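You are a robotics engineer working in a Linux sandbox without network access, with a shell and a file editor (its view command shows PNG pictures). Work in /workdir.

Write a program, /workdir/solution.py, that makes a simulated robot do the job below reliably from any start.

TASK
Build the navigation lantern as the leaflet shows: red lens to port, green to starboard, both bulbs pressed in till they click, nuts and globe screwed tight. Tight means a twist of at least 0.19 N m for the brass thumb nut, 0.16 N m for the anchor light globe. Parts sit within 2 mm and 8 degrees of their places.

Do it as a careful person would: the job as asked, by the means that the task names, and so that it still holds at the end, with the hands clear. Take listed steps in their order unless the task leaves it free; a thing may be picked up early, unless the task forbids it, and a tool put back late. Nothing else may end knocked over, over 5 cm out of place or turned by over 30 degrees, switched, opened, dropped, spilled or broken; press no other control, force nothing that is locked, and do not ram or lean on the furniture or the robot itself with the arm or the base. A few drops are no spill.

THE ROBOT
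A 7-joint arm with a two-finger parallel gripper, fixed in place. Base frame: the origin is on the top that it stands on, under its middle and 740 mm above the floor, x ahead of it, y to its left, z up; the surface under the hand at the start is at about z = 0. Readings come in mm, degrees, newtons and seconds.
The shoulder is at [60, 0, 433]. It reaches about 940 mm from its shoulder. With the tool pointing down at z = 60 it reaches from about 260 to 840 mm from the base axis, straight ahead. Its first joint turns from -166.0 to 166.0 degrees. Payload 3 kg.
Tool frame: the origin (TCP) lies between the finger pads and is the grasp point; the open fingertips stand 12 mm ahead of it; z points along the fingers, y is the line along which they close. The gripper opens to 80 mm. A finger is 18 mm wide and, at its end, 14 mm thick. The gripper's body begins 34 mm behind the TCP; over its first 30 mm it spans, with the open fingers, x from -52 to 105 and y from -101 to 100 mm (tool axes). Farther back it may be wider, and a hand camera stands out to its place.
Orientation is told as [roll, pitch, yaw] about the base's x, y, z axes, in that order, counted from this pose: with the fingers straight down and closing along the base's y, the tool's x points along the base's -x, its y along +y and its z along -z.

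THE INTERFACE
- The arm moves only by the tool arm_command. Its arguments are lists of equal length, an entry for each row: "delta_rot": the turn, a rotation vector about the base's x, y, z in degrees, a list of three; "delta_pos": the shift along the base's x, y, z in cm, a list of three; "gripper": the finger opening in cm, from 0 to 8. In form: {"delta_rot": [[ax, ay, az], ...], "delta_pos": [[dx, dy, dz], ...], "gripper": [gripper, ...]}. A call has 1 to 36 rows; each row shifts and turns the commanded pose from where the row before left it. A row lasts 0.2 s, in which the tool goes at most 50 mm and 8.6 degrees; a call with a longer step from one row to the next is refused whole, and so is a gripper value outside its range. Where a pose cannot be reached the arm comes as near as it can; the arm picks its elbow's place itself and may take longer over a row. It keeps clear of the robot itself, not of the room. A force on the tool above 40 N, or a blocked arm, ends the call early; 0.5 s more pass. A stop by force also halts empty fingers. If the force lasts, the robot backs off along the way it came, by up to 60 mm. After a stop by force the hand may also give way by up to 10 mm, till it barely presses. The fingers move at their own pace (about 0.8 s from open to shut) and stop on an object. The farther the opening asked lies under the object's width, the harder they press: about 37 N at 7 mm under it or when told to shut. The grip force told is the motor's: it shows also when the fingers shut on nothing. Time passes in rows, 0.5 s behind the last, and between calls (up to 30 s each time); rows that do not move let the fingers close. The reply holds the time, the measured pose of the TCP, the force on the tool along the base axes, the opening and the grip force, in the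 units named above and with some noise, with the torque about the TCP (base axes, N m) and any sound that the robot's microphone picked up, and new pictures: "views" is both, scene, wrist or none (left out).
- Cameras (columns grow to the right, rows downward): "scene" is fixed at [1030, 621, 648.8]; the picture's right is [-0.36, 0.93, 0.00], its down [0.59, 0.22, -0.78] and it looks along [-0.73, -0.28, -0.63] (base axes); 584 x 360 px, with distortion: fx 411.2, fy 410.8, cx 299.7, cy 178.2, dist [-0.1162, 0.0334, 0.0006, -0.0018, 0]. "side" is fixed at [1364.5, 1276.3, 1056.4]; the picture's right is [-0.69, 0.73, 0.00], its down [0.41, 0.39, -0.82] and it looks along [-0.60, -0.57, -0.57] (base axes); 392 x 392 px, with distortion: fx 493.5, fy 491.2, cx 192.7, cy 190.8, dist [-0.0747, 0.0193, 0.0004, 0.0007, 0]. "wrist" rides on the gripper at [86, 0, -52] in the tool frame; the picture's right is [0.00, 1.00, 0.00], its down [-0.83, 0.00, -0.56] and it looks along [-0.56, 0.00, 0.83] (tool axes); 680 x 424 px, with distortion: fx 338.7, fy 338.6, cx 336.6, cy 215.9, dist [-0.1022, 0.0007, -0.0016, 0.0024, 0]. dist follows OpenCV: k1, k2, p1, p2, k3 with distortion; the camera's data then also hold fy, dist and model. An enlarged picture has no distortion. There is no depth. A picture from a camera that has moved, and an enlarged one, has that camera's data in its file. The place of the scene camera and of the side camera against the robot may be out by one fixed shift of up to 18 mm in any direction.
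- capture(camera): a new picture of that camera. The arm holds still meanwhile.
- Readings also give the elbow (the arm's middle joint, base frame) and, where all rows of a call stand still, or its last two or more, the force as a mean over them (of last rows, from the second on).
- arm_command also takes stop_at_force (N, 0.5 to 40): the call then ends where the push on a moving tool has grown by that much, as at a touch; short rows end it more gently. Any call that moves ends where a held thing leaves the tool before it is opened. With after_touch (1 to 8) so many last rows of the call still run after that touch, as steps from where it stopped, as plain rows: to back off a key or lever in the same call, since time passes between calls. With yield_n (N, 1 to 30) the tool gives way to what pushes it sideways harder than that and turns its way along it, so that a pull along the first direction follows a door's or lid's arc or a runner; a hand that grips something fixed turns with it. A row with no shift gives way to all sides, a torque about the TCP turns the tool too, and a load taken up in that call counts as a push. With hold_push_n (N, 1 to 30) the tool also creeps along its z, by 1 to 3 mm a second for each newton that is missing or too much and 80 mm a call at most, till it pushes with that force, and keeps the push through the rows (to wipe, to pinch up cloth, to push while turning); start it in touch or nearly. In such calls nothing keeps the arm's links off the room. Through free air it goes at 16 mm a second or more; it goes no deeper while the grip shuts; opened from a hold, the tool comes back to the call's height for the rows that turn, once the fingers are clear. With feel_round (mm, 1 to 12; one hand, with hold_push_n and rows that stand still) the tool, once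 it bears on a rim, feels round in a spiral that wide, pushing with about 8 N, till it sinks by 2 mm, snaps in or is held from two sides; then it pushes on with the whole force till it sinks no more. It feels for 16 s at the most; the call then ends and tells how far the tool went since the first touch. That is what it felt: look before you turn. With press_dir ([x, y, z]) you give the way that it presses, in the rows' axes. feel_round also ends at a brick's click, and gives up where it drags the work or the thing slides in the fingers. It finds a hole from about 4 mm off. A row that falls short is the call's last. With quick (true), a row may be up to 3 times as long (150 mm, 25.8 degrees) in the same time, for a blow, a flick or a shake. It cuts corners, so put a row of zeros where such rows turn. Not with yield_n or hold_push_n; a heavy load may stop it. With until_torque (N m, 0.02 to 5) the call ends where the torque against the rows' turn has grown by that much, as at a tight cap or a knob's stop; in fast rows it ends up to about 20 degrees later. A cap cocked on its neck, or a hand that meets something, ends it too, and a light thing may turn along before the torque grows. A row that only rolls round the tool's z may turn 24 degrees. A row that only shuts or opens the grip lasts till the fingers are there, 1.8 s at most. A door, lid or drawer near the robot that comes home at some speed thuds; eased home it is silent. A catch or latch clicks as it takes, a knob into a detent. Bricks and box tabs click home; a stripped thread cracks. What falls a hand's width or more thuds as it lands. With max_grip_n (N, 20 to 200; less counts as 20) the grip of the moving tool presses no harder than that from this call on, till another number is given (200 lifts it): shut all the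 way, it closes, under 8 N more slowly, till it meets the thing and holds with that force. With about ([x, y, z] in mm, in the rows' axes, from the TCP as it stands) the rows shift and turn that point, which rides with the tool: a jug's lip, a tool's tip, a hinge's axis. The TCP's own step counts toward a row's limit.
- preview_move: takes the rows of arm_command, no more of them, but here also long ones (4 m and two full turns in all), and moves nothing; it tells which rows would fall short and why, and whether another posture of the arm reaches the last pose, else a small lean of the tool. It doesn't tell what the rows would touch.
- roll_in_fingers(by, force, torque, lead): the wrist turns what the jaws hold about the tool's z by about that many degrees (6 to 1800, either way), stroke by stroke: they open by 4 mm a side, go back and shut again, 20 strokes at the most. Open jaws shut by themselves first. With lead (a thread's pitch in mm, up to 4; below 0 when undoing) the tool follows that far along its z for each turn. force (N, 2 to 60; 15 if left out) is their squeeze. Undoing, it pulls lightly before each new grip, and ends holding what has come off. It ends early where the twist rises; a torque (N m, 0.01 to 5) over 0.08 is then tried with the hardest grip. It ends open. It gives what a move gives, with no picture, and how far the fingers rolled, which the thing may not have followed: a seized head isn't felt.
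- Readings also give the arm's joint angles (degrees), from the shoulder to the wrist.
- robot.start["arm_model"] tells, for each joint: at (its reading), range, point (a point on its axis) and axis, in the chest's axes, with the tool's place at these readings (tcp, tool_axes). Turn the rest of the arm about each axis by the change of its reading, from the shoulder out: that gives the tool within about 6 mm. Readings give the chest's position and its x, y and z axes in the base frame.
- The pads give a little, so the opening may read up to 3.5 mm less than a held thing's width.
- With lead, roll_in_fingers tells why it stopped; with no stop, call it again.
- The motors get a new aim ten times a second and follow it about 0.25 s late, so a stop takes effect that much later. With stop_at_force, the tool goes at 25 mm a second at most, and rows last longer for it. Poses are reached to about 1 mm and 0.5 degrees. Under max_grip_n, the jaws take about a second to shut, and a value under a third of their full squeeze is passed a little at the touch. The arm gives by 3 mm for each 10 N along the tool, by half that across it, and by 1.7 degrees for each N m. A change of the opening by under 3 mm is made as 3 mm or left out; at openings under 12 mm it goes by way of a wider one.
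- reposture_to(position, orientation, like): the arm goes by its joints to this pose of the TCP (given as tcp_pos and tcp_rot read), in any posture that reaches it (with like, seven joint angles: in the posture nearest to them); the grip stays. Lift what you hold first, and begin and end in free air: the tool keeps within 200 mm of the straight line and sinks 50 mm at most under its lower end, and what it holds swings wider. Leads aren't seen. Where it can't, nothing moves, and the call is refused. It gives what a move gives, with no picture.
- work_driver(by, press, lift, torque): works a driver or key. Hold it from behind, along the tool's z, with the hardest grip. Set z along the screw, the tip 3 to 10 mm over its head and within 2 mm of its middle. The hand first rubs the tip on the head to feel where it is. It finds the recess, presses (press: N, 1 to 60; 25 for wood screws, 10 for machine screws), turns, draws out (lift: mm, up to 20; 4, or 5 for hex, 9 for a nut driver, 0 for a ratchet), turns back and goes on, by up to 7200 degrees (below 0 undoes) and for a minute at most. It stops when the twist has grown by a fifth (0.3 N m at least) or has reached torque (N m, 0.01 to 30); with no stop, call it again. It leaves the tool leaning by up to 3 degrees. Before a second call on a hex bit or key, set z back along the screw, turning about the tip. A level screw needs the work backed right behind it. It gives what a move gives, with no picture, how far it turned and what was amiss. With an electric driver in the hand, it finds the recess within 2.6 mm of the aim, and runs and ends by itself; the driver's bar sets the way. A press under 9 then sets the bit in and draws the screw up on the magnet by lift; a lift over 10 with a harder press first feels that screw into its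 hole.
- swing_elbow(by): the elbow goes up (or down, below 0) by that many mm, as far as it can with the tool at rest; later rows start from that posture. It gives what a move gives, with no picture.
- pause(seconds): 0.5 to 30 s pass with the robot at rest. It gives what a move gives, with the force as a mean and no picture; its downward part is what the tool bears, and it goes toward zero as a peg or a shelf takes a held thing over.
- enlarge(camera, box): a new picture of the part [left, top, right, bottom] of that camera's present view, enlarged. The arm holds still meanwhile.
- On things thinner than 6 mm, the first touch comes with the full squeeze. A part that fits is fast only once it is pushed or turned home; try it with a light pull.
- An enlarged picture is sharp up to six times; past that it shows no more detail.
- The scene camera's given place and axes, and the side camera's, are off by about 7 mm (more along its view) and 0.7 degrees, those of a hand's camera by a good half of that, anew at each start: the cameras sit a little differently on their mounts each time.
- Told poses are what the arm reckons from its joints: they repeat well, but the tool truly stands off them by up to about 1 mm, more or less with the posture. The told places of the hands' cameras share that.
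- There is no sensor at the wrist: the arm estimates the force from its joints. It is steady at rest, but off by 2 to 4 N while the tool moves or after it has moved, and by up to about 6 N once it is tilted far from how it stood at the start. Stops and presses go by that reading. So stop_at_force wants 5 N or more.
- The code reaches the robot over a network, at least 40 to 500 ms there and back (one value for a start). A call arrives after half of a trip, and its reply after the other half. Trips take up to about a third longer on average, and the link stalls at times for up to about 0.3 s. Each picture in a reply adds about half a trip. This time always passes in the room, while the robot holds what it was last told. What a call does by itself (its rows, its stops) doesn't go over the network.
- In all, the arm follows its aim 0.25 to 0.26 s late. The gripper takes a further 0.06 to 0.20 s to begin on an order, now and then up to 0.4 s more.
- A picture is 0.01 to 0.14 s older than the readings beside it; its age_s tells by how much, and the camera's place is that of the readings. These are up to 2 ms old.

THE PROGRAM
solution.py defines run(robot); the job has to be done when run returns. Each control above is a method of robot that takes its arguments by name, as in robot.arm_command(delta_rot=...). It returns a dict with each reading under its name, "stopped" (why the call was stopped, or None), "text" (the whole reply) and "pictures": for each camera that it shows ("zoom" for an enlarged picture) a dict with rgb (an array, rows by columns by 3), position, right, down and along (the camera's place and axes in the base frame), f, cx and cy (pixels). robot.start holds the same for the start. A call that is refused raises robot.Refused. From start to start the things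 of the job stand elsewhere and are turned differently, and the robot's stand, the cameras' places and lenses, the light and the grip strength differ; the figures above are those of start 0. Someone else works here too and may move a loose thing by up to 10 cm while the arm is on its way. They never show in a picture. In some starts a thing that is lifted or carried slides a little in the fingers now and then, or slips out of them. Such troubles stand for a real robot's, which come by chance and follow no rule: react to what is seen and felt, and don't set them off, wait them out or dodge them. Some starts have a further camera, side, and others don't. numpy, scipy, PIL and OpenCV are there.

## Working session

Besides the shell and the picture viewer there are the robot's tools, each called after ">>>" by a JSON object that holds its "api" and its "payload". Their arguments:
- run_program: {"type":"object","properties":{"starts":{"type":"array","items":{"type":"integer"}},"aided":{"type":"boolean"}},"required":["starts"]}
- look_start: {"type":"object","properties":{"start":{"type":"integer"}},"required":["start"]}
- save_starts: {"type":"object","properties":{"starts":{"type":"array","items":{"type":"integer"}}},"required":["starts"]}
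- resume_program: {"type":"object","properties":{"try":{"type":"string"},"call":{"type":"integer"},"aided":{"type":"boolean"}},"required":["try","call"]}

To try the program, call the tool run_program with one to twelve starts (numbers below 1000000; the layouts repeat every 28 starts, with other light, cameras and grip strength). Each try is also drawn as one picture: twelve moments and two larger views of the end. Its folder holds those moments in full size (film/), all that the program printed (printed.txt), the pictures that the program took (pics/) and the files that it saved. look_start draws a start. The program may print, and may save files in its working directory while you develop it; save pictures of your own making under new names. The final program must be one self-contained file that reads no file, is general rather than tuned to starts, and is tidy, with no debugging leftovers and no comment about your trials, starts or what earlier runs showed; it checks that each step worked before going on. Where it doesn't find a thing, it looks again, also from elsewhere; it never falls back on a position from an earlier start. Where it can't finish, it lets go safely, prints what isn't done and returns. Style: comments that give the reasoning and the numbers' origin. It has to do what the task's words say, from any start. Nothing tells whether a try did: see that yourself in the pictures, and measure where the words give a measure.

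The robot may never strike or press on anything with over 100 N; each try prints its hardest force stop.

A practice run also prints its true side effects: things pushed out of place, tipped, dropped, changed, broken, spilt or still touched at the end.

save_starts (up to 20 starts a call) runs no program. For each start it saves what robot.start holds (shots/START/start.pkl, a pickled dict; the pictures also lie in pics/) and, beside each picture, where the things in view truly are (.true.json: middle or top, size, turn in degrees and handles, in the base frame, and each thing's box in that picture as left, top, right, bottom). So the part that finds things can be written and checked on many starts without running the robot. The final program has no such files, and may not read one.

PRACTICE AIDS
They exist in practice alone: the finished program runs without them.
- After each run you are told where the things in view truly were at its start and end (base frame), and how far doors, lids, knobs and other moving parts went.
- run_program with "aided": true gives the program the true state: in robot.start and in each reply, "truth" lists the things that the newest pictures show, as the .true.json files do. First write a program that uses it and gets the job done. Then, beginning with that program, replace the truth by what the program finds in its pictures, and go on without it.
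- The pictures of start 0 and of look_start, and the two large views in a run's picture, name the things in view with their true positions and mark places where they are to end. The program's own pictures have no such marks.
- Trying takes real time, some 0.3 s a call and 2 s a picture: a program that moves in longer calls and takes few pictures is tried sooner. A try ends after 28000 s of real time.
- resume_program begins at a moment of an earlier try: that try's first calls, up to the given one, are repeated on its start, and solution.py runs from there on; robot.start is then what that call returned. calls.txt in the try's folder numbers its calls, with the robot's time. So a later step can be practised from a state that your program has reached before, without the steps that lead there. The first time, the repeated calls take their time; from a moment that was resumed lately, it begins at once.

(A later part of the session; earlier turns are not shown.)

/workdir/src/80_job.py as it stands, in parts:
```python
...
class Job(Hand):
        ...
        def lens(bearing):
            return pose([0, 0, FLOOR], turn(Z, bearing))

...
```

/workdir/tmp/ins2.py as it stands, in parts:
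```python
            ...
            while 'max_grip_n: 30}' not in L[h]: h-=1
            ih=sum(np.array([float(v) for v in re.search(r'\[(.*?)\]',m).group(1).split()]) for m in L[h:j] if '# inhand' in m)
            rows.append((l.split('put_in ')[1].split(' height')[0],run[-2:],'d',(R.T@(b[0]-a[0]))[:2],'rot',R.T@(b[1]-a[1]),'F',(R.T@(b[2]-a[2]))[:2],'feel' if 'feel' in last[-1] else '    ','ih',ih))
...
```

```bash
cd /workdir
for s in 4 6 2 3; do echo "-- $s"; grep -h "# lower\|SLID" runs/029_start$s/trace.txt | sed 's/   # lower //; s/ off//; s/ calls /c/; s/True/T/; s/   # inhand//' | tr -s ' ' | tr '\n' ';' | cut -c1-1500; echo; done
```

```text
-- 4
large bulb T [0.0,-0.3,1.0]c2; large bulb 0.97 [ 4.7 0. -0.8 0.6 -16.8 0.8] w 22.9 SLID;screen T [-0.6,-0.4,-0.4]c2;screen T [-0.2,-0.1,-0.5]c2;red lens T [0.7,-0.1,-0.5]c2;green lens T [-0.1,0.0,-0.3]c5;stern lens T [-0.3,0.4,-0.1]c2;deck T [-0.4,0.5,0.1]c3;nut T [0.4,-0.0,7.6]c7;nut T [0.6,-0.1,5.9]c7;nut T [0.5,0.4,6.6]c7;small bulb T [0.8,-0.5,1.7]c5; globe 0.77 [ 0.7 0. -0.8 -0.3 -0.4 1.2] w 52.5 SLID; globe 0.75 [ 0. 0. -0. -0.2 -0. 0.7] w 52.5 SLID;globe T [1.3,0.0,7.1]c3;

-- 6
 large bulb 0.97 [-0.5 0.1 1.2 -0.1 -2.6 -0.4] w 23.0 SLID;large bulb T [-0.0,-0.4,1.1]c6;screen T [-0.3,0.1,-0.8]c2;screen T [-0.9,-0.1,-0.5]c2;red lens T [-0.1,0.5,-0.6]c5;green lens T [0.1,-0.0,-0.8]c2;stern lens T [0.3,-0.4,-0.4]c3;deck T [-0.2,0.4,0.1]c2;nut T [0.6,0.8,7.0]c7;nut T [0.7,0.5,6.5]c3;nut T [0.2,0.4,6.6]c6;small bulb T [-0.3,0.4,1.8]c2;globe False [0.4,-0.1,38.6]c1;globe False [-0.4,-1.7,38.8]c1;globe False [0.5,0.5,38.5]c1;globe False [0.6,-0.8,38.4]c1;globe False [-0.0,-0.8,38.0]c1; globe 0.70 [ 2.9 -0. -0.4 -0.8 -1.8 -1. ] w 53.3 SLID;globe False [2.3,-0.7,38.8]c1; globe 0.75 [ 2.1 0.2 1. 0.8 -10.3 2.1] w 53.2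 SLID;globe False [7.5,0.2,37.4]c1; globe 0.71 [ 0.8 -0.1 -0.5 -0.3 -2.3 0. ] w 53.2 SLID; globe 0.73 [ 0.2 0.2 -0. 0.5 -0.6 -0.4] w 53.2 SLID;globe False [9.9,0.7,37.6]c1;globe False [10.3,0.1,37.1]c1;globe False [8.8,-0.1,37.7]c1;

-- 2
large bulb T [0.2,0.7,1.0]c2; large bulb 0.90 [ 4.8 -0.1 -0.2 0.1 -18.5 -1.1] w 23.2 SLID;screen T [-0.5,0.2,-0.0]c3; screen 1.00 [ 0.9 -0. -0.1 0.2 -24.7 0.1] w 5.0 SLID;screen False [13.0,-0.6,31.5]c1; screen 1.00 [ 2.6 0.2 2.2 -0.2 16.2 -1. ] w 5.0 SLID;screen T [-3.0,0.3,0.5]c6;screen T [-0.6,-0.1,-0.5]c2;screen T [1.4,0.4,1.5]c3;red lens T [0.2,0.4,-0.7]c2;green lens T [-0.2,0.3,-0.3]c3;stern lens T [0.0,-0.2,-0.2]c4;deck T [-0.4,0.5,-0.3]c2;nut T [0.8,-0.2,7.6]c7;nut T [0.5,0.5,5.1]c3;

-- 3
large bulb T [0.3,-0.1,1.1]c6;screen T [-0.8,-0.1,-0.5]c2;screen T [-0.2,1.0,-0.2]c3; red lens 0.93 [ -0.7 -0.4 4.7 -2.3 -44.9 1. ] w 4.3 SLID;
```

```bash
cd /workdir && for s in 4 6; do echo "-- $s"; grep -h "# sits\|# gap\|until_torque\|# DONE\|>>" runs/029_start$s/trace.txt | sed 's/^[0-9]* arm_command.*until_torque.*stopped in row \([0-9]*\): the torque.*/TQ@\1/; s/^[0-9]* arm_command.*until_torque.*/tq-/; s/   # DONE \([0-9]*\).* t\([0-9]*\) real.*/|\1 t\2|/; s/   # //; s/ sup / /; s/sits //' | tr -s ' ' | tr '\n' ' ' | cut -c1-1900; echo; done
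```

```text
-- 4
|0 t43| |1 t213| screen 0.98 [ 0.1 -0.3 -0.6 0.1 0.3 0.2] |2 t260| screen 0.98 [-0.2 -0.6 0. -0.1 -0.5 0.4] |3 t305| red lens 0.92 [-0.3 -0. 0.3 0.4 -0.1 0.2] |4 t356| green lens 0.86 [ 0.1 -0.1 0.5 0.2 -0.2 0. ] |5 t405| stern lens 0.97 [ 0. -0.2 0.5 0.3 -0.1 0.3] |6 t453| deck 0.85 [-0.4 0.1 0.2 0.1 -0.2 0.1] |7 t498| >> Trouble: the fingers did not shut on the nut gap 6.04 0.89 gap 0.99 0.88 |8 t657| gap 5.09 0.94 gap 1.58 0.89 gap 0.49 0.98 |9 t817| gap 5.32 0.94 gap 0.89 0.88 |10 t948| gap 1.51 0.98 TQ@6 |11 t995| gap 0.21 0.96 TQ@4 |12 t1029| gap 1.06 0.93 TQ@3 |13 t1071| gap -0.48 0.88 TQ@4 |14 t1097| gap -0.86 0.86 TQ@4 |15 t1122| gap -0.12 0.93 TQ@3 |16 t1148| |17 t1278| globe 0.80 [ 0.1 -0.3 5.5 0.1 0.1 0. ] globe 0.79 [ 0.2 -0.2 -0.4 0.2 -0.4 1.8] |18 t1403| >> reached 19 t1403 real 2474 calls 731 

-- 6
|0 t42| |1 t190| screen 0.98 [ 0. 0.3 -0.7 -0. 0.1 0. ] |2 t242| screen 0.98 [-0. 0.1 -0.8 0. -0.3 0.6] |3 t326| red lens 0.98 [ 0.1 -0. -0.7 -0.5 -0.3 0.1] |4 t382| green lens 0.90 [ 0.1 -0.1 -0.5 -0.3 -0.2 -0. ] |5 t430| stern lens 0.93 [ 0.1 0.1 -0.3 -0.5 -0.1 0.3] |6 t482| deck 0.81 [-0.6 0. -0.3 0. -0.4 0. ] |7 t532| gap 6.07 0.85 gap 1.30 0.93 gap 0.56 0.90 |8 t690| gap 5.16 0.88 gap 1.44 0.88 gap 0.47 0.94 |9 t846| gap 5.20 0.98 gap -0.38 0.90 gap 1.83 0.94 gap -0.34 0.87 gap 1.53 0.96 >> Trouble: the nut does not run down its stud gap 1.06 0.93 gap 0.54 0.85 |10 t1116| gap 0.51 0.92 TQ@4 |11 t1153| gap 0.12 0.91 TQ@4 |12 t1188| gap 0.40 0.96 TQ@3 |13 t1222| gap -0.33 0.82 TQ@4 |14 t1249| gap -0.46 0.87 TQ@3 |15 t1276| gap -0.37 0.91 TQ@4 |16 t1305| |17 t1395| >> Trouble: stopped on the way: the held thing left the tool; the commanded pose is now the measured one >> Trouble: the globe has left the fingers >> Trouble: stopped on the way: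 the held thing left the tool; the commanded pose is now the measured one >> Trouble: the globe has left the fingers >> Trouble: the globe does not go into its place >> Trouble: the globe does not go into its place >> NOT DONE 18 screw the globe on 
```

```bash
cd /workdir && wc -l src/*.py && cat src/40_arm.py src/50_plan.py
```

```text
   140 src/10_geom.py
   209 src/20_fit.py
   101 src/30_shapes.py
    96 src/35_kinds.py
   177 src/38_see.py
   158 src/40_arm.py
   318 src/50_plan.py
   335 src/60_bench.py
   301 src/70_hand.py
   268 src/80_job.py
     8 src/90_run.py
    31 src/dev_log.py
  2142 total
# ---------------------------------------------------------------------------------------------
# The arm
# ---------------------------------------------------------------------------------------------

class Trouble(Exception):
    """A step did not work; the message says what was seen or felt."""


def told_pose(reading):
    R = Rotation.from_euler("xyz", reading["tcp_rot"], degrees=True).as_matrix()
    return pose(reading["tcp_pos"], R @ FINGERS_DOWN)


class Chain:
    """The arm's joints, for many postures at once."""

    def __init__(self, start):
        model = start["arm_model"]
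        chest = pose(start["chest position"], np.transpose(start["chest axes"]))
        self.at = np.array(model["at"])
        self.low, self.high = np.transpose(model["range"])
        self.points = carry(chest, model["point"])
        self.axes = unit(np.array(model["axis"]) @ chest[:3, :3].T)
        self.tool = chest @ pose(model["tcp"], Rotation.from_matrix(
            np.transpose(model["tool_axes"])).as_matrix())
        self.cross = np.array([np.cross(np.eye(3), a) for a in self.axes])

    def forward(self, q):
        """For postures q: a point on each joint's axis, the axes, and the tool's pose."""
        a = np.radians(q - self.at)[..., None, None]
        turns = np.eye(3) + np.sin(a) * self.cross + (1 - np.cos(a)) * (self.cross @ self.cross)
        R, t = np.tile(np.eye(3), (len(q), 1, 1)), np.zeros((len(q), 3))
        points, axes = [], []
        for j in range(7):
            points.append(R @ self.points[j] + t)
            axes.append(R @ self.axes[j])
            R = R @ turns[:, j]
            t = points[-1] - R @ self.points[j]
        T = np.tile(np.eye(4), (len(q), 1, 1))
        T[:, :3, :3], T[:, :3, 3] = R, t
        return np.stack(points, 1), np.stack(axes, 1), T @ self.tool

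    def solve(self, T, seed=None):
        """Elbow-up postures for tool poses T, and the degrees left to the nearest joint limit.

        The third joint stays at zero, so a pose has one posture and its path can be foreseen.
        """
        T = np.reshape(T, (-1, 4, 4))
        if seed is None:
            wrist = T[:, :3, 3] - 200 * T[:, :3, 2] - self.points[0]
            q = np.tile([0.0, 15, 0, 125, 0, 45, 0], (len(T), 1))
            q[:, 0] = heading(wrist.T)
            down = Rotation.from_matrix(T[:, :3, :3] @ FINGERS_DOWN).as_quat()
            q[:, 6] = q[:, 0] - 2 * np.degrees(np.arctan2(down[:, 2], down[:, 3]))
        else:
            q = np.array(np.broadcast_to(seed, (len(T), 7)))
        free, busy = [0, 1, 3, 4, 5, 6], np.arange(len(T))
        for _ in range(25):
            points, axes, now = self.forward(q[busy])
            off = Rotation.from_matrix(T[busy, :3, :3] @ now[:, :3, :3].transpose(0, 2, 1))
            # A radian counts as 300 mm, about the distance from the wrist to the fingers.
            miss = np.c_[T[busy, :3, 3] - now[:, :3, 3], 300 * off.as_rotvec()]
            far = np.linalg.norm(miss, axis=1) > 0.3
            J = np.concatenate([np.cross(axes, now[:, None, :3, 3] - points), 300 * axes], 2)
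            busy, J, miss = busy[far], J[far][:, free], miss[far]
            if not len(busy):
                break
            step = np.linalg.solve(J @ J.transpose(0, 2, 1) + 60 * np.eye(6), J @ miss[..., None])
            step = np.degrees(step[..., 0])
            q[np.ix_(busy, free)] += step / np.maximum(1, np.abs(step).max(1) / 25)[:, None]
        middle = (self.low + self.high) / 2
        q = middle + wrap(q - middle)
        # The elbow loses its leverage when nearly straight, and a forearm rolled far over would
        # flip the wrist on the way there.
        low = np.maximum(self.low, [-180, -90, -180, 35, -115, -30, -360])
        high = np.minimum(self.high, [180, 90, 180, 180, 115, 180, 360])
        room = np.minimum(q - low, high - q).min(1)
        room[busy] = -99
        return q, room


class Arm:
    """The robot's controls, in poses. Rows add to the commanded pose, so that is kept as aim."""

    def __init__(self, robot):
        self.robot = robot
        self.chain = Chain(robot.start)
        self.sounds = []
        self.note(robot.start)
        self.aim, self.opening = self.tool, self.width

    def note(self, reply):
        self.reply = reply
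        if reply.get("heard"):
            self.sounds.append(reply["heard"])
        self.short = reply.get("out of reach, approached as far as the arm can")
        self.stopped = reply["stopped"] or self.short
        self.tool, self.joints = told_pose(reply), np.array(reply["joint angles"])
        self.width, self.force = reply["width"], np.array(reply["wrist_force"])
        self.torque = np.array(reply["wrist_torque"])
        return reply

    def jump(self, T, q, splits=3):
        """Goes by the joints to pose T in posture q; a way that is refused is taken in halves."""
        angles = Rotation.from_matrix(T[:3, :3] @ FINGERS_DOWN).as_euler("xyz", degrees=True)
        try:
            self.note(self.robot.reposture_to(position=T[:3, 3].tolist(),
                                              orientation=angles.tolist(), like=q.tolist()))
        except self.robot.Refused as refusal:
            if not splits:
                raise Trouble(f"the arm can't go there: {refusal}")
            half = (self.joints + q) / 2
            return (self.jump(self.chain.forward(half[None])[2][0], half, splits - 1)
                    and self.jump(T, q, splits - 1))
        self.aim = self.tool if self.stopped else T
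        return not self.stopped

    def follow(self, poses, openings=None, **options):
        """Takes the aim through these poses, a row for each; False if the robot stopped early."""
        openings = openings or [self.opening] * len(poses)
        for k in range(0, len(poses), 36):
            steps = list(zip([self.aim] + poses[k:k + 35], poses[k:k + 36]))
            self.note(self.robot.arm_command(
                delta_pos=[((b - a)[:3, 3] / 10).tolist() for a, b in steps],
                delta_rot=[rotvec(b[:3, :3] @ a[:3, :3].T).tolist() for a, b in steps],
                gripper=[float(w) / 10 for w in openings[k:k + 36]], **options))
            self.opening = openings[k:k + 36][-1]
            self.aim = self.tool if self.stopped or "hold_push_n" in options else steps[-1][1]
            if self.stopped:
                return False
        return True

    def between(self, A, B, step):
        shift, swing = (B - A)[:3, 3], rotvec(B[:3, :3] @ A[:3, :3].T)
        n = int(max(np.linalg.norm(shift) / step, np.linalg.norm(swing) / 8)) + 1
        return [pose(A[:3, 3] + shift * k / n, turn(swing, k / n) @ A[:3, :3])
                for k in range(1, n + 1)]

    def line(self, T, step=25.0, **options):
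        """Goes straight to T, by step mm a row at most."""
        return self.follow(self.between(self.aim, T, step), **options)

    def legs(self, poses, step):
        return [T for leg in zip(poses, poses[1:]) for T in self.between(*leg, step)]

    def along(self, poses, step=35.0):
        """Goes from the first of these close poses to the last, by every second one."""
        return self.follow(self.legs(poses[:-1:2] + poses[-1:], step))

    def grip(self, opening, **options):
        return self.follow([self.aim], [np.clip(opening, 0, 80)], **options)

    def tighten(self, by, pitch, torque):
        """Screws what is between the fingers in; True if the twist rose. The fingers end open."""
        self.note(self.robot.roll_in_fingers(by=float(min(by, 1800)), lead=pitch, force=30,
                                             torque=torque))
        self.aim, self.opening = self.tool, self.width
        return any(words in (self.stopped or "") for words in ("torque asked", "too hard"))
# ---------------------------------------------------------------------------------------------
# Room for the hand
# ---------------------------------------------------------------------------------------------

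def shell(x0, x1, y0, y1, z0, z1, step):
    """Points on a box's faces, at most step apart."""
    ticks = [np.linspace(a, b, int(np.ceil((b - a) / step)) + 1)
             for a, b in ((x0, x1), (y0, y1), (z0, z1))]
    grid = np.stack(np.meshgrid(*ticks), -1).reshape(-1, 3)
    return grid[(np.isclose(grid, [x0, y0, z0]) | np.isclose(grid, [x1, y1, z1])).any(1)]


# The hand in the tool's frame, from its data sheet and from pictures of it. A finger is given
# from its pad outward.
FINGER = np.vstack([shell(-9, 9, 0, 14, -6, 12, 4.7), shell(-9, 9, 0, 20, -16, -11, 5),
                    shell(-10, 10, 0, 26, -33, -21, 5.3)])
BODY = np.vstack([shell(-19, 19, -101, 101, -58, -34, 12), shell(-26, 26, -101, 101, -106, -70, 13),
                  shell(-52, -29, -16, 16, -81, -45, 12), shell(74, 98, -13, 13, -66, -50, 12),
                  shell(85, 109, -13, 13, -82, -64, 12), shell(30, 82, -6, 6, -90, -78, 12),
                  Shape(lathe([(45, -155), (45, -107), (44, -107), (44, -155)], n=20)).surface(16)])
LINK_RADIUS = 60.0  # the wrist's and the forearm's
# The robot's own mounting plate and base. With the margins below, the hand stays as far from
# them as the arm keeps by itself.
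STAND = Shape(block(-194, 148, -131, 217, 0, 106) + block(-100, 60, -85, 85, 0, 240)
              + moved(lathe([(0, 0), (100, 0), (100, 300), (0, 300)], n=16), pose([60, 0, 0])))


class Ground:
    """The height of what stands on the table, on a millimetre grid round the foot.

    All is taken as solid down to the table, so the way straight up is always free.
    """

    CORNER, SIZE = np.array([-520, -720]), (1440, 1000)

    def __init__(self, foot, solids):
        self.to_grid = shifted(inv(foot), -np.r_[self.CORNER, 0])
        self.bare = np.zeros(self.SIZE, np.float32)
        for triangles in solids:
            self.draw(triangles)
        self.layers = {}

    def draw(self, triangles):
        q = carry(self.to_grid, triangles)
        low = np.clip(q[..., :2].min((0, 1)) - 1, 0, self.SIZE[::-1]).astype(int)
        high = np.clip(q[..., :2].max((0, 1)) + 2, 0, self.SIZE[::-1]).astype(int)
        patch = self.bare[low[1]:high[1], low[0]:high[0]]
        if patch.size:
            new, tops = np.zeros_like(patch), triangles[..., 2].max(1)
            corners = np.round((q[..., :2] - low) * 8).astype(np.int32)
            for k in np.argsort(tops):
                cv2.fillConvexPoly(new, corners[k], float(tops[k]), shift=3)
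            np.maximum(patch, new, out=patch)

    def with_more(self, triangles):
        other = copy.copy(self)
        other.bare, other.layers = self.bare.copy(), {}
        other.draw(triangles)
        return other

    def height(self, points, margin):
        """The highest thing within margin mm of each point, measured level."""
        cell = max(1, margin // 6)
        if margin not in self.layers:
            coarse = cv2.dilate(self.bare, np.ones((cell, cell)), anchor=(0, 0))[::cell, ::cell]
            self.layers[margin] = cv2.dilate(coarse, disc(margin // cell))
        layer, A = self.layers[margin], self.to_grid.astype(points.dtype)
        u, v = (((points @ A[i, :3] + A[i, 3] + 0.5) / cell).astype(np.int32) for i in (0, 1))
        return layer[v.clip(0, layer.shape[0] - 1), u.clip(0, layer.shape[1] - 1)]

    def gap(self, T, points, margin):
        """For tool poses T, the least height of these points of the tool over the ground."""
        T = T.astype(np.float32)
        p = points.astype(np.float32) @ T[:, :3, :3].transpose(0, 2, 1) + T[:, None, :3, 3]
        return (p[..., 2] - self.height(p, margin)).min(1)

    def finger_gap(self, T, opening, margin):
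        half = np.broadcast_to(opening, len(T))[:, None] / 2 * T[:, :3, 1]
        gaps = []
        for side in (1, -1):
            U = T.copy()
            U[:, :3, 3] += side * half
            gaps.append(self.gap(U, FINGER * (1, side, 1), margin))
        return np.minimum(*gaps)

    def link_gap(self, chain, q):
        """The same for the links, as balls from behind the hand to half way up the forearm."""
        points, _, T = chain.forward(q)
        balls = [T[:, :3, 3] - 195 * T[:, :3, 2]]
        balls += [points[:, 4] + s * (points[:, 3] - points[:, 4]) for s in (0, 0.2, 0.4, 0.6)]
        p = np.stack(balls, 1)
        return np.min([p[..., 2] - self.height(p, int(r * LINK_RADIUS)) - h * LINK_RADIUS
                       for r, h in ((0.5, 1.0), (0.8, 0.87), (1.0, 0.6))], 0).min(1)


TALLEST = BOARD_TOP + 57  # the globe's top, as it stands on the board
HOVER = 60.0  # the hand comes straight down from this high, and looks first
TIP_GAP = 1.2  # between the fingertips and the board: what the arm and the camera err in height


def raised(T, by):
    T = np.array(T)
    T[..., 2, 3] += by
    return T


def tilt_cost(T):
    tilt = np.degrees(np.arccos(np.clip(-T[..., 2, 2], -1, 1)))
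    return np.where(tilt < 72, tilt / 30 + (tilt / 40) ** 2, np.inf)


def rate(chain, ground, T, opening, wanted=True):
    """A cost for each tool pose, infinite where it is out of reach or touches; and its posture."""
    cost, q = np.full(len(T), np.inf), np.zeros((len(T), 7))
    opening = np.broadcast_to(opening, len(T))
    k = np.flatnonzero((tilt_cost(T) < np.inf) & wanted)
    k = k[ground.gap(T[k], BODY[::9], 7) > 3]
    k = k[ground.finger_gap(T[k], opening[k], 2) > 0.9]
    k = k[ground.gap(T[k], BODY, 7) > 3]
    if len(k):
        q[k], room = chain.solve(T[k])
        room = np.minimum(room, chain.solve(raised(T[k], 15), q[k])[1] + 1)
        good = (room > 2) & (ground.link_gap(chain, q[k]) > 3)
        k, room = k[good], room[good]
        cost[k] = (np.maximum(0, 12 - room) / 4 + (ground.finger_gap(T[k], opening[k], 4) < 0.9)
                   + (ground.gap(T[k], BODY, 14) < 8) + tilt_cost(T[k]))
    return cost, q


def way_is_free(chain, ground, q0, q1, opening, load):
    """Whether the hand, and the points of a load in it, pass well clear from posture q0 to q1."""
    q = np.linspace(q0, q1, int(np.abs(q1 - q0).max() / 1.5) + 3)
    T = chain.forward(q)[2]
    gaps = [ground.finger_gap(T, opening, 14), ground.gap(T, BODY, 14), ground.link_gap(chain, q)]
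    # A loose part may have been put anywhere since it was seen: keep over the tallest.
    lowest = FINGER
    if load is not None:
        gaps.append(ground.gap(T, load, 14))
        lowest = np.vstack([FINGER, load])
    return np.min(gaps) > 10 and (T[:, 2, :3] @ lowest.T + T[:, 2, 3:]).min() > TALLEST


def column(chain, T, q):
    """The poses straight above T, 15 mm apart, as high as the arm reaches; and their postures.

    Where the elbow can't fold or stretch enough, the hand leans by as little as will do.
    """
    across = unit(np.cross(Z, T[:3, 3] - chain.points[0]))
    turns = [turn(across, lean) @ T[:3, :3] for lean in (0, 5, -5, 10, -10, 15, -15, 20, -20)]
    poses = np.array([[pose(T[:3, 3] + rise * Z, R) for R in turns] for rise in range(15, 460, 15)])
    postures, room = chain.solve(poses, q * (1, 1, 0, 1, 1, 1, 1))
    good = room.reshape(len(poses), -1) > 1
    level = np.arange(np.argmin(np.r_[good.any(1), False]))
    lean = good.argmax(1)[level]
    return [T, *poses[level, lean]], [q, *postures.reshape(len(poses), -1, 7)[level, lean]]


def above(chain, T, q, rise):
    """The pose of that column which is at least so high above T, and its posture."""
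    poses, postures = column(chain, T, q)
    k = min(int(np.ceil(rise / 15)), len(poses) - 1)
    return poses[k], postures[k]


def find_way(chain, ground, ends, postures, opening, load):
    """The lowest free way between two poses: straight up, across by the joints, straight down.

    Gives the poses on the way up, the posture in which to arrive, and the poses on the way down.
    """
    (up, leave), (down, arrive) = (column(chain, T, q) for T, q in zip(ends, postures))
    for i, j in sorted(itertools.product(range(len(up)), range(len(down))), key=sum):
        step = up[i][2, 3] - down[j][2, 3]
        if abs(step) < 8 or (i == 0 or j == len(down) - 1) and step > 0 or (
                j == 0 or i == len(up) - 1) and step < 0:
            if way_is_free(chain, ground, leave[i], arrive[j], opening, load):
                return up[:i + 1], arrive[j], down[j::-1]
    raise Trouble("no free way to the next pose")


# ---------------------------------------------------------------------------------------------
# Choosing a grasp
# ---------------------------------------------------------------------------------------------

# reach is the tool's pose in the part's frame as the fingers come down, and grasp the same once
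# they have shut and squared the part. target is the part's pose at the end. A carry that is not
# final only sets the part down where, or how, it can be taken better.
Carry = namedtuple("Carry", "cost reach grasp opening width touch pick_q final target put put_q",
                   defaults=(None, None, None))


def release_for(width):
    return np.clip(width + 8, 12, 80)


def list_picks(chain, ground, kind, T, askew=()):
    """The grasps that are possible on a part at T, as carries without a target, best first.

    askew are angles by which the fingers may stand off square, so that the part turns as they shut.
    """
    k = np.flatnonzero(tilt_cost(T @ kind.grasps) < np.inf)
    closing = (T @ kind.grasps[k])[:, :3, 1]
    # Where a part lies at a slant, only level fingers get down to its lower edge.
    slant = (abs(closing[:, 2]) > 0.07) & (abs(closing[:, 2]) < 0.35)
    swing = np.vstack([np.tile(a * Z, (len(k), 1)) for a in (0, *askew)]
                      + [np.degrees(np.cross(closing, unit(closing * (1, 1, 0))))[slant]])
    k = np.r_[np.tile(k, 1 + len(askew)), k[slant]]
    square = T @ kind.grasps[k]
    tools = square.copy()
    tools[:, :3, :3] = turn(swing) @ square[:, :3, :3]
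    off = np.linalg.norm(swing, axis=1)
    # 6 mm a side allow for what the camera and the arm err; 3 mm where that doesn't fit.
    crowded = ground.with_more(carry(T, kind.shape.triangles))
    span = kind.widths[k] + np.sin(np.radians(off)) * np.where(kind.widths[k] < 10, 18, 12)
    wide, narrow = (np.clip(span + 2 * gap, 12, 80) for gap in (6, 3))
    tight = crowded.finger_gap(tools, narrow, 2) > np.minimum(crowded.finger_gap(tools, wide, 2), 0) + 2
    tight &= crowded.finger_gap(tools, wide, 2) < 0
    opening = np.where(tight, narrow, wide)
    # On a low part the hand stays up by as much as its fingertips need.
    lift = np.maximum(0, TIP_GAP - crowded.finger_gap(tools, opening, 2))
    cost, q = rate(chain, crowded, raised(tools, lift), opening, lift < 15)
    good = cost < np.inf
    k, square, tools, off, tight, opening, lift, cost, q = (
        v[good] for v in (k, square, tools, off, tight, opening, lift, cost, q))
    # On a very low one the fingertips go down till they touch.
    touch = (lift > 0) & (kind.bite(inv(T) @ raised(tools, lift))[1] < 4)
    reach, grasp = (inv(T) @ raised(t, lift - TIP_GAP * touch) for t in (tools, square))
    sides, bite = kind.bite(reach)
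    good = (bite > (3.5 if kind.turned and not askew else 1.2)) & (sides.max(0) < opening / 2 - 1.5)
    good &= abs(kind.bite(grasp)[0].sum(0) - kind.widths[k]) < 2
    good &= ground.finger_gap(raised(tools, lift), kind.widths[k], 1) > 0.5
    cost += kind.costs[k] + lift / 4 + np.maximum(0, 6 - bite) / 2 + off / 8 + 2 * tight + touch
    return [Carry(cost[i], reach[i], grasp[i], opening[i], kind.widths[k[i]], touch[i], q[i],
                  kind.final[k[i]] and lift[i] < 3 and off[i] == 0)
            for i in np.argsort(cost) if good[i]]


def list_puts(chain, ground, picks, targets_for):
    """The carries that take one of these picks to one of its targets, best first."""
    found, best = [], np.inf
    for pick in picks:
        if pick.cost > best:
            continue
        targets, extra = targets_for(pick)
        # What is laid on its side needs no squaring: it can be let go just as it was taken.
        upright = targets[0, 2, 2] > 0.9
        tools = targets @ (pick.grasp if upright else pick.reach)
        # The part is lowered till it touches, so the fingertips may stay a little higher.
        tools = raised(tools, 0 if pick.final else 2 * TIP_GAP)
        cost, q = rate(chain, ground, tools, release_for(pick.width))
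        cost += pick.cost + extra + np.abs(q - pick.pick_q).max(1) / 200
        found += [pick._replace(cost=cost[i], target=targets[i], put=tools[i], put_q=q[i])
                  for i in np.flatnonzero(cost < np.inf)]
        best = min(best, cost.min())
    return sorted(found, key=lambda c: c.cost)


def varied(carries, count):
    """The first few carries whose targets differ clearly from each other."""
    kept = []
    for c in carries:
        gaps = (untwist(inv(c.target) @ k.target) for k in kept)
        if all(np.linalg.norm(g[:3]) > 90 or np.linalg.norm(g[3:]) > 50 for g in gaps):
            kept.append(c)
            yield c
        if len(kept) == count:
            return


def free_spots(chain, ground, foot, near):
    """Clear places on the board within easy reach, and a cost for each."""
    x, y = np.meshgrid(np.arange(BOARD[0] + 40, BOARD[1] - 39, 10),
                       np.arange(BOARD[2] + 40, BOARD[3] - 39, 10))
    p = carry(foot, np.c_[x.ravel(), y.ravel(), np.full(x.size, BOARD_TOP)])
    level = foot[2, 3] + BOARD_TOP + 1
    reach = np.linalg.norm((p - chain.points[0])[:, :2], axis=1)
    p = p[(ground.height(p, 42) < level) & (reach > 320) & (reach < 730)]
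    cost = (np.linalg.norm(p - near, axis=1) / 300 + (ground.height(p, 60) > level)
            + (ground.height(p, 130) > 90))
    keep = []
    for i in np.argsort(cost):
        if not keep or np.linalg.norm(p[keep] - p[i], axis=1).min() > 35:
            keep.append(i)
    return p[keep], cost[keep]


def set_downs(chain, ground, kind, picks, rest, spots, spot_cost):
    """The carries that leave the part on a free spot, resting in the given way."""
    yaws = range(0, 360, 20)
    targets = np.array([kind.resting(rest, *p, yaw) for p in spots for yaw in yaws])

    def targets_for(pick):
        # A round part lies on any side: take the one that faces away from the hand.
        roll = -heading(pick.grasp[:3, 2]) if kind.turned and rest else 0
        return targets @ pose(R=turn(Z, roll)), np.repeat(spot_cost, len(yaws))

    least = [p.cost + tilt_cost(targets_for(p)[0][0] @ p.grasp) for p in picks]
    usable = [picks[i]._replace(final=False) for i in np.argsort(least) if least[i] < np.inf]
    return list_puts(chain, ground, usable[:12], targets_for)


def choose_carry(chain, ground, foot, kind, T, seats, picks=None, stops=3):
    """The next carry on the way from pose T to one of the seats, with that many stops at most."""
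    picks = list_picks(chain, ground, kind, T) if picks is None else picks
    if kind.rest_of(T) == 0:
        direct = list_puts(chain, ground, [p for p in picks if p.final], lambda pick: (seats, 0))
        if direct:
            return direct[0]
    if not stops or not picks:
        return None
    spots, spot_cost = free_spots(chain, ground, foot, carry(T, kind.shape.middle))
    # Upright at once if it can be done; else onto a side first, where it can be stood up.
    sides = [r for r, R in enumerate(kind.rests) if abs(R[2, 2]) < 0.5]
    for left in range(stops if len(spots) else 0):
        for rest in sides if left else [0]:
            for option in varied(set_downs(chain, ground, kind, picks, rest, spots, spot_cost), 6):
                if choose_carry(chain, ground, foot, kind, option.target, seats, stops=left):
                    return option
    return None
```

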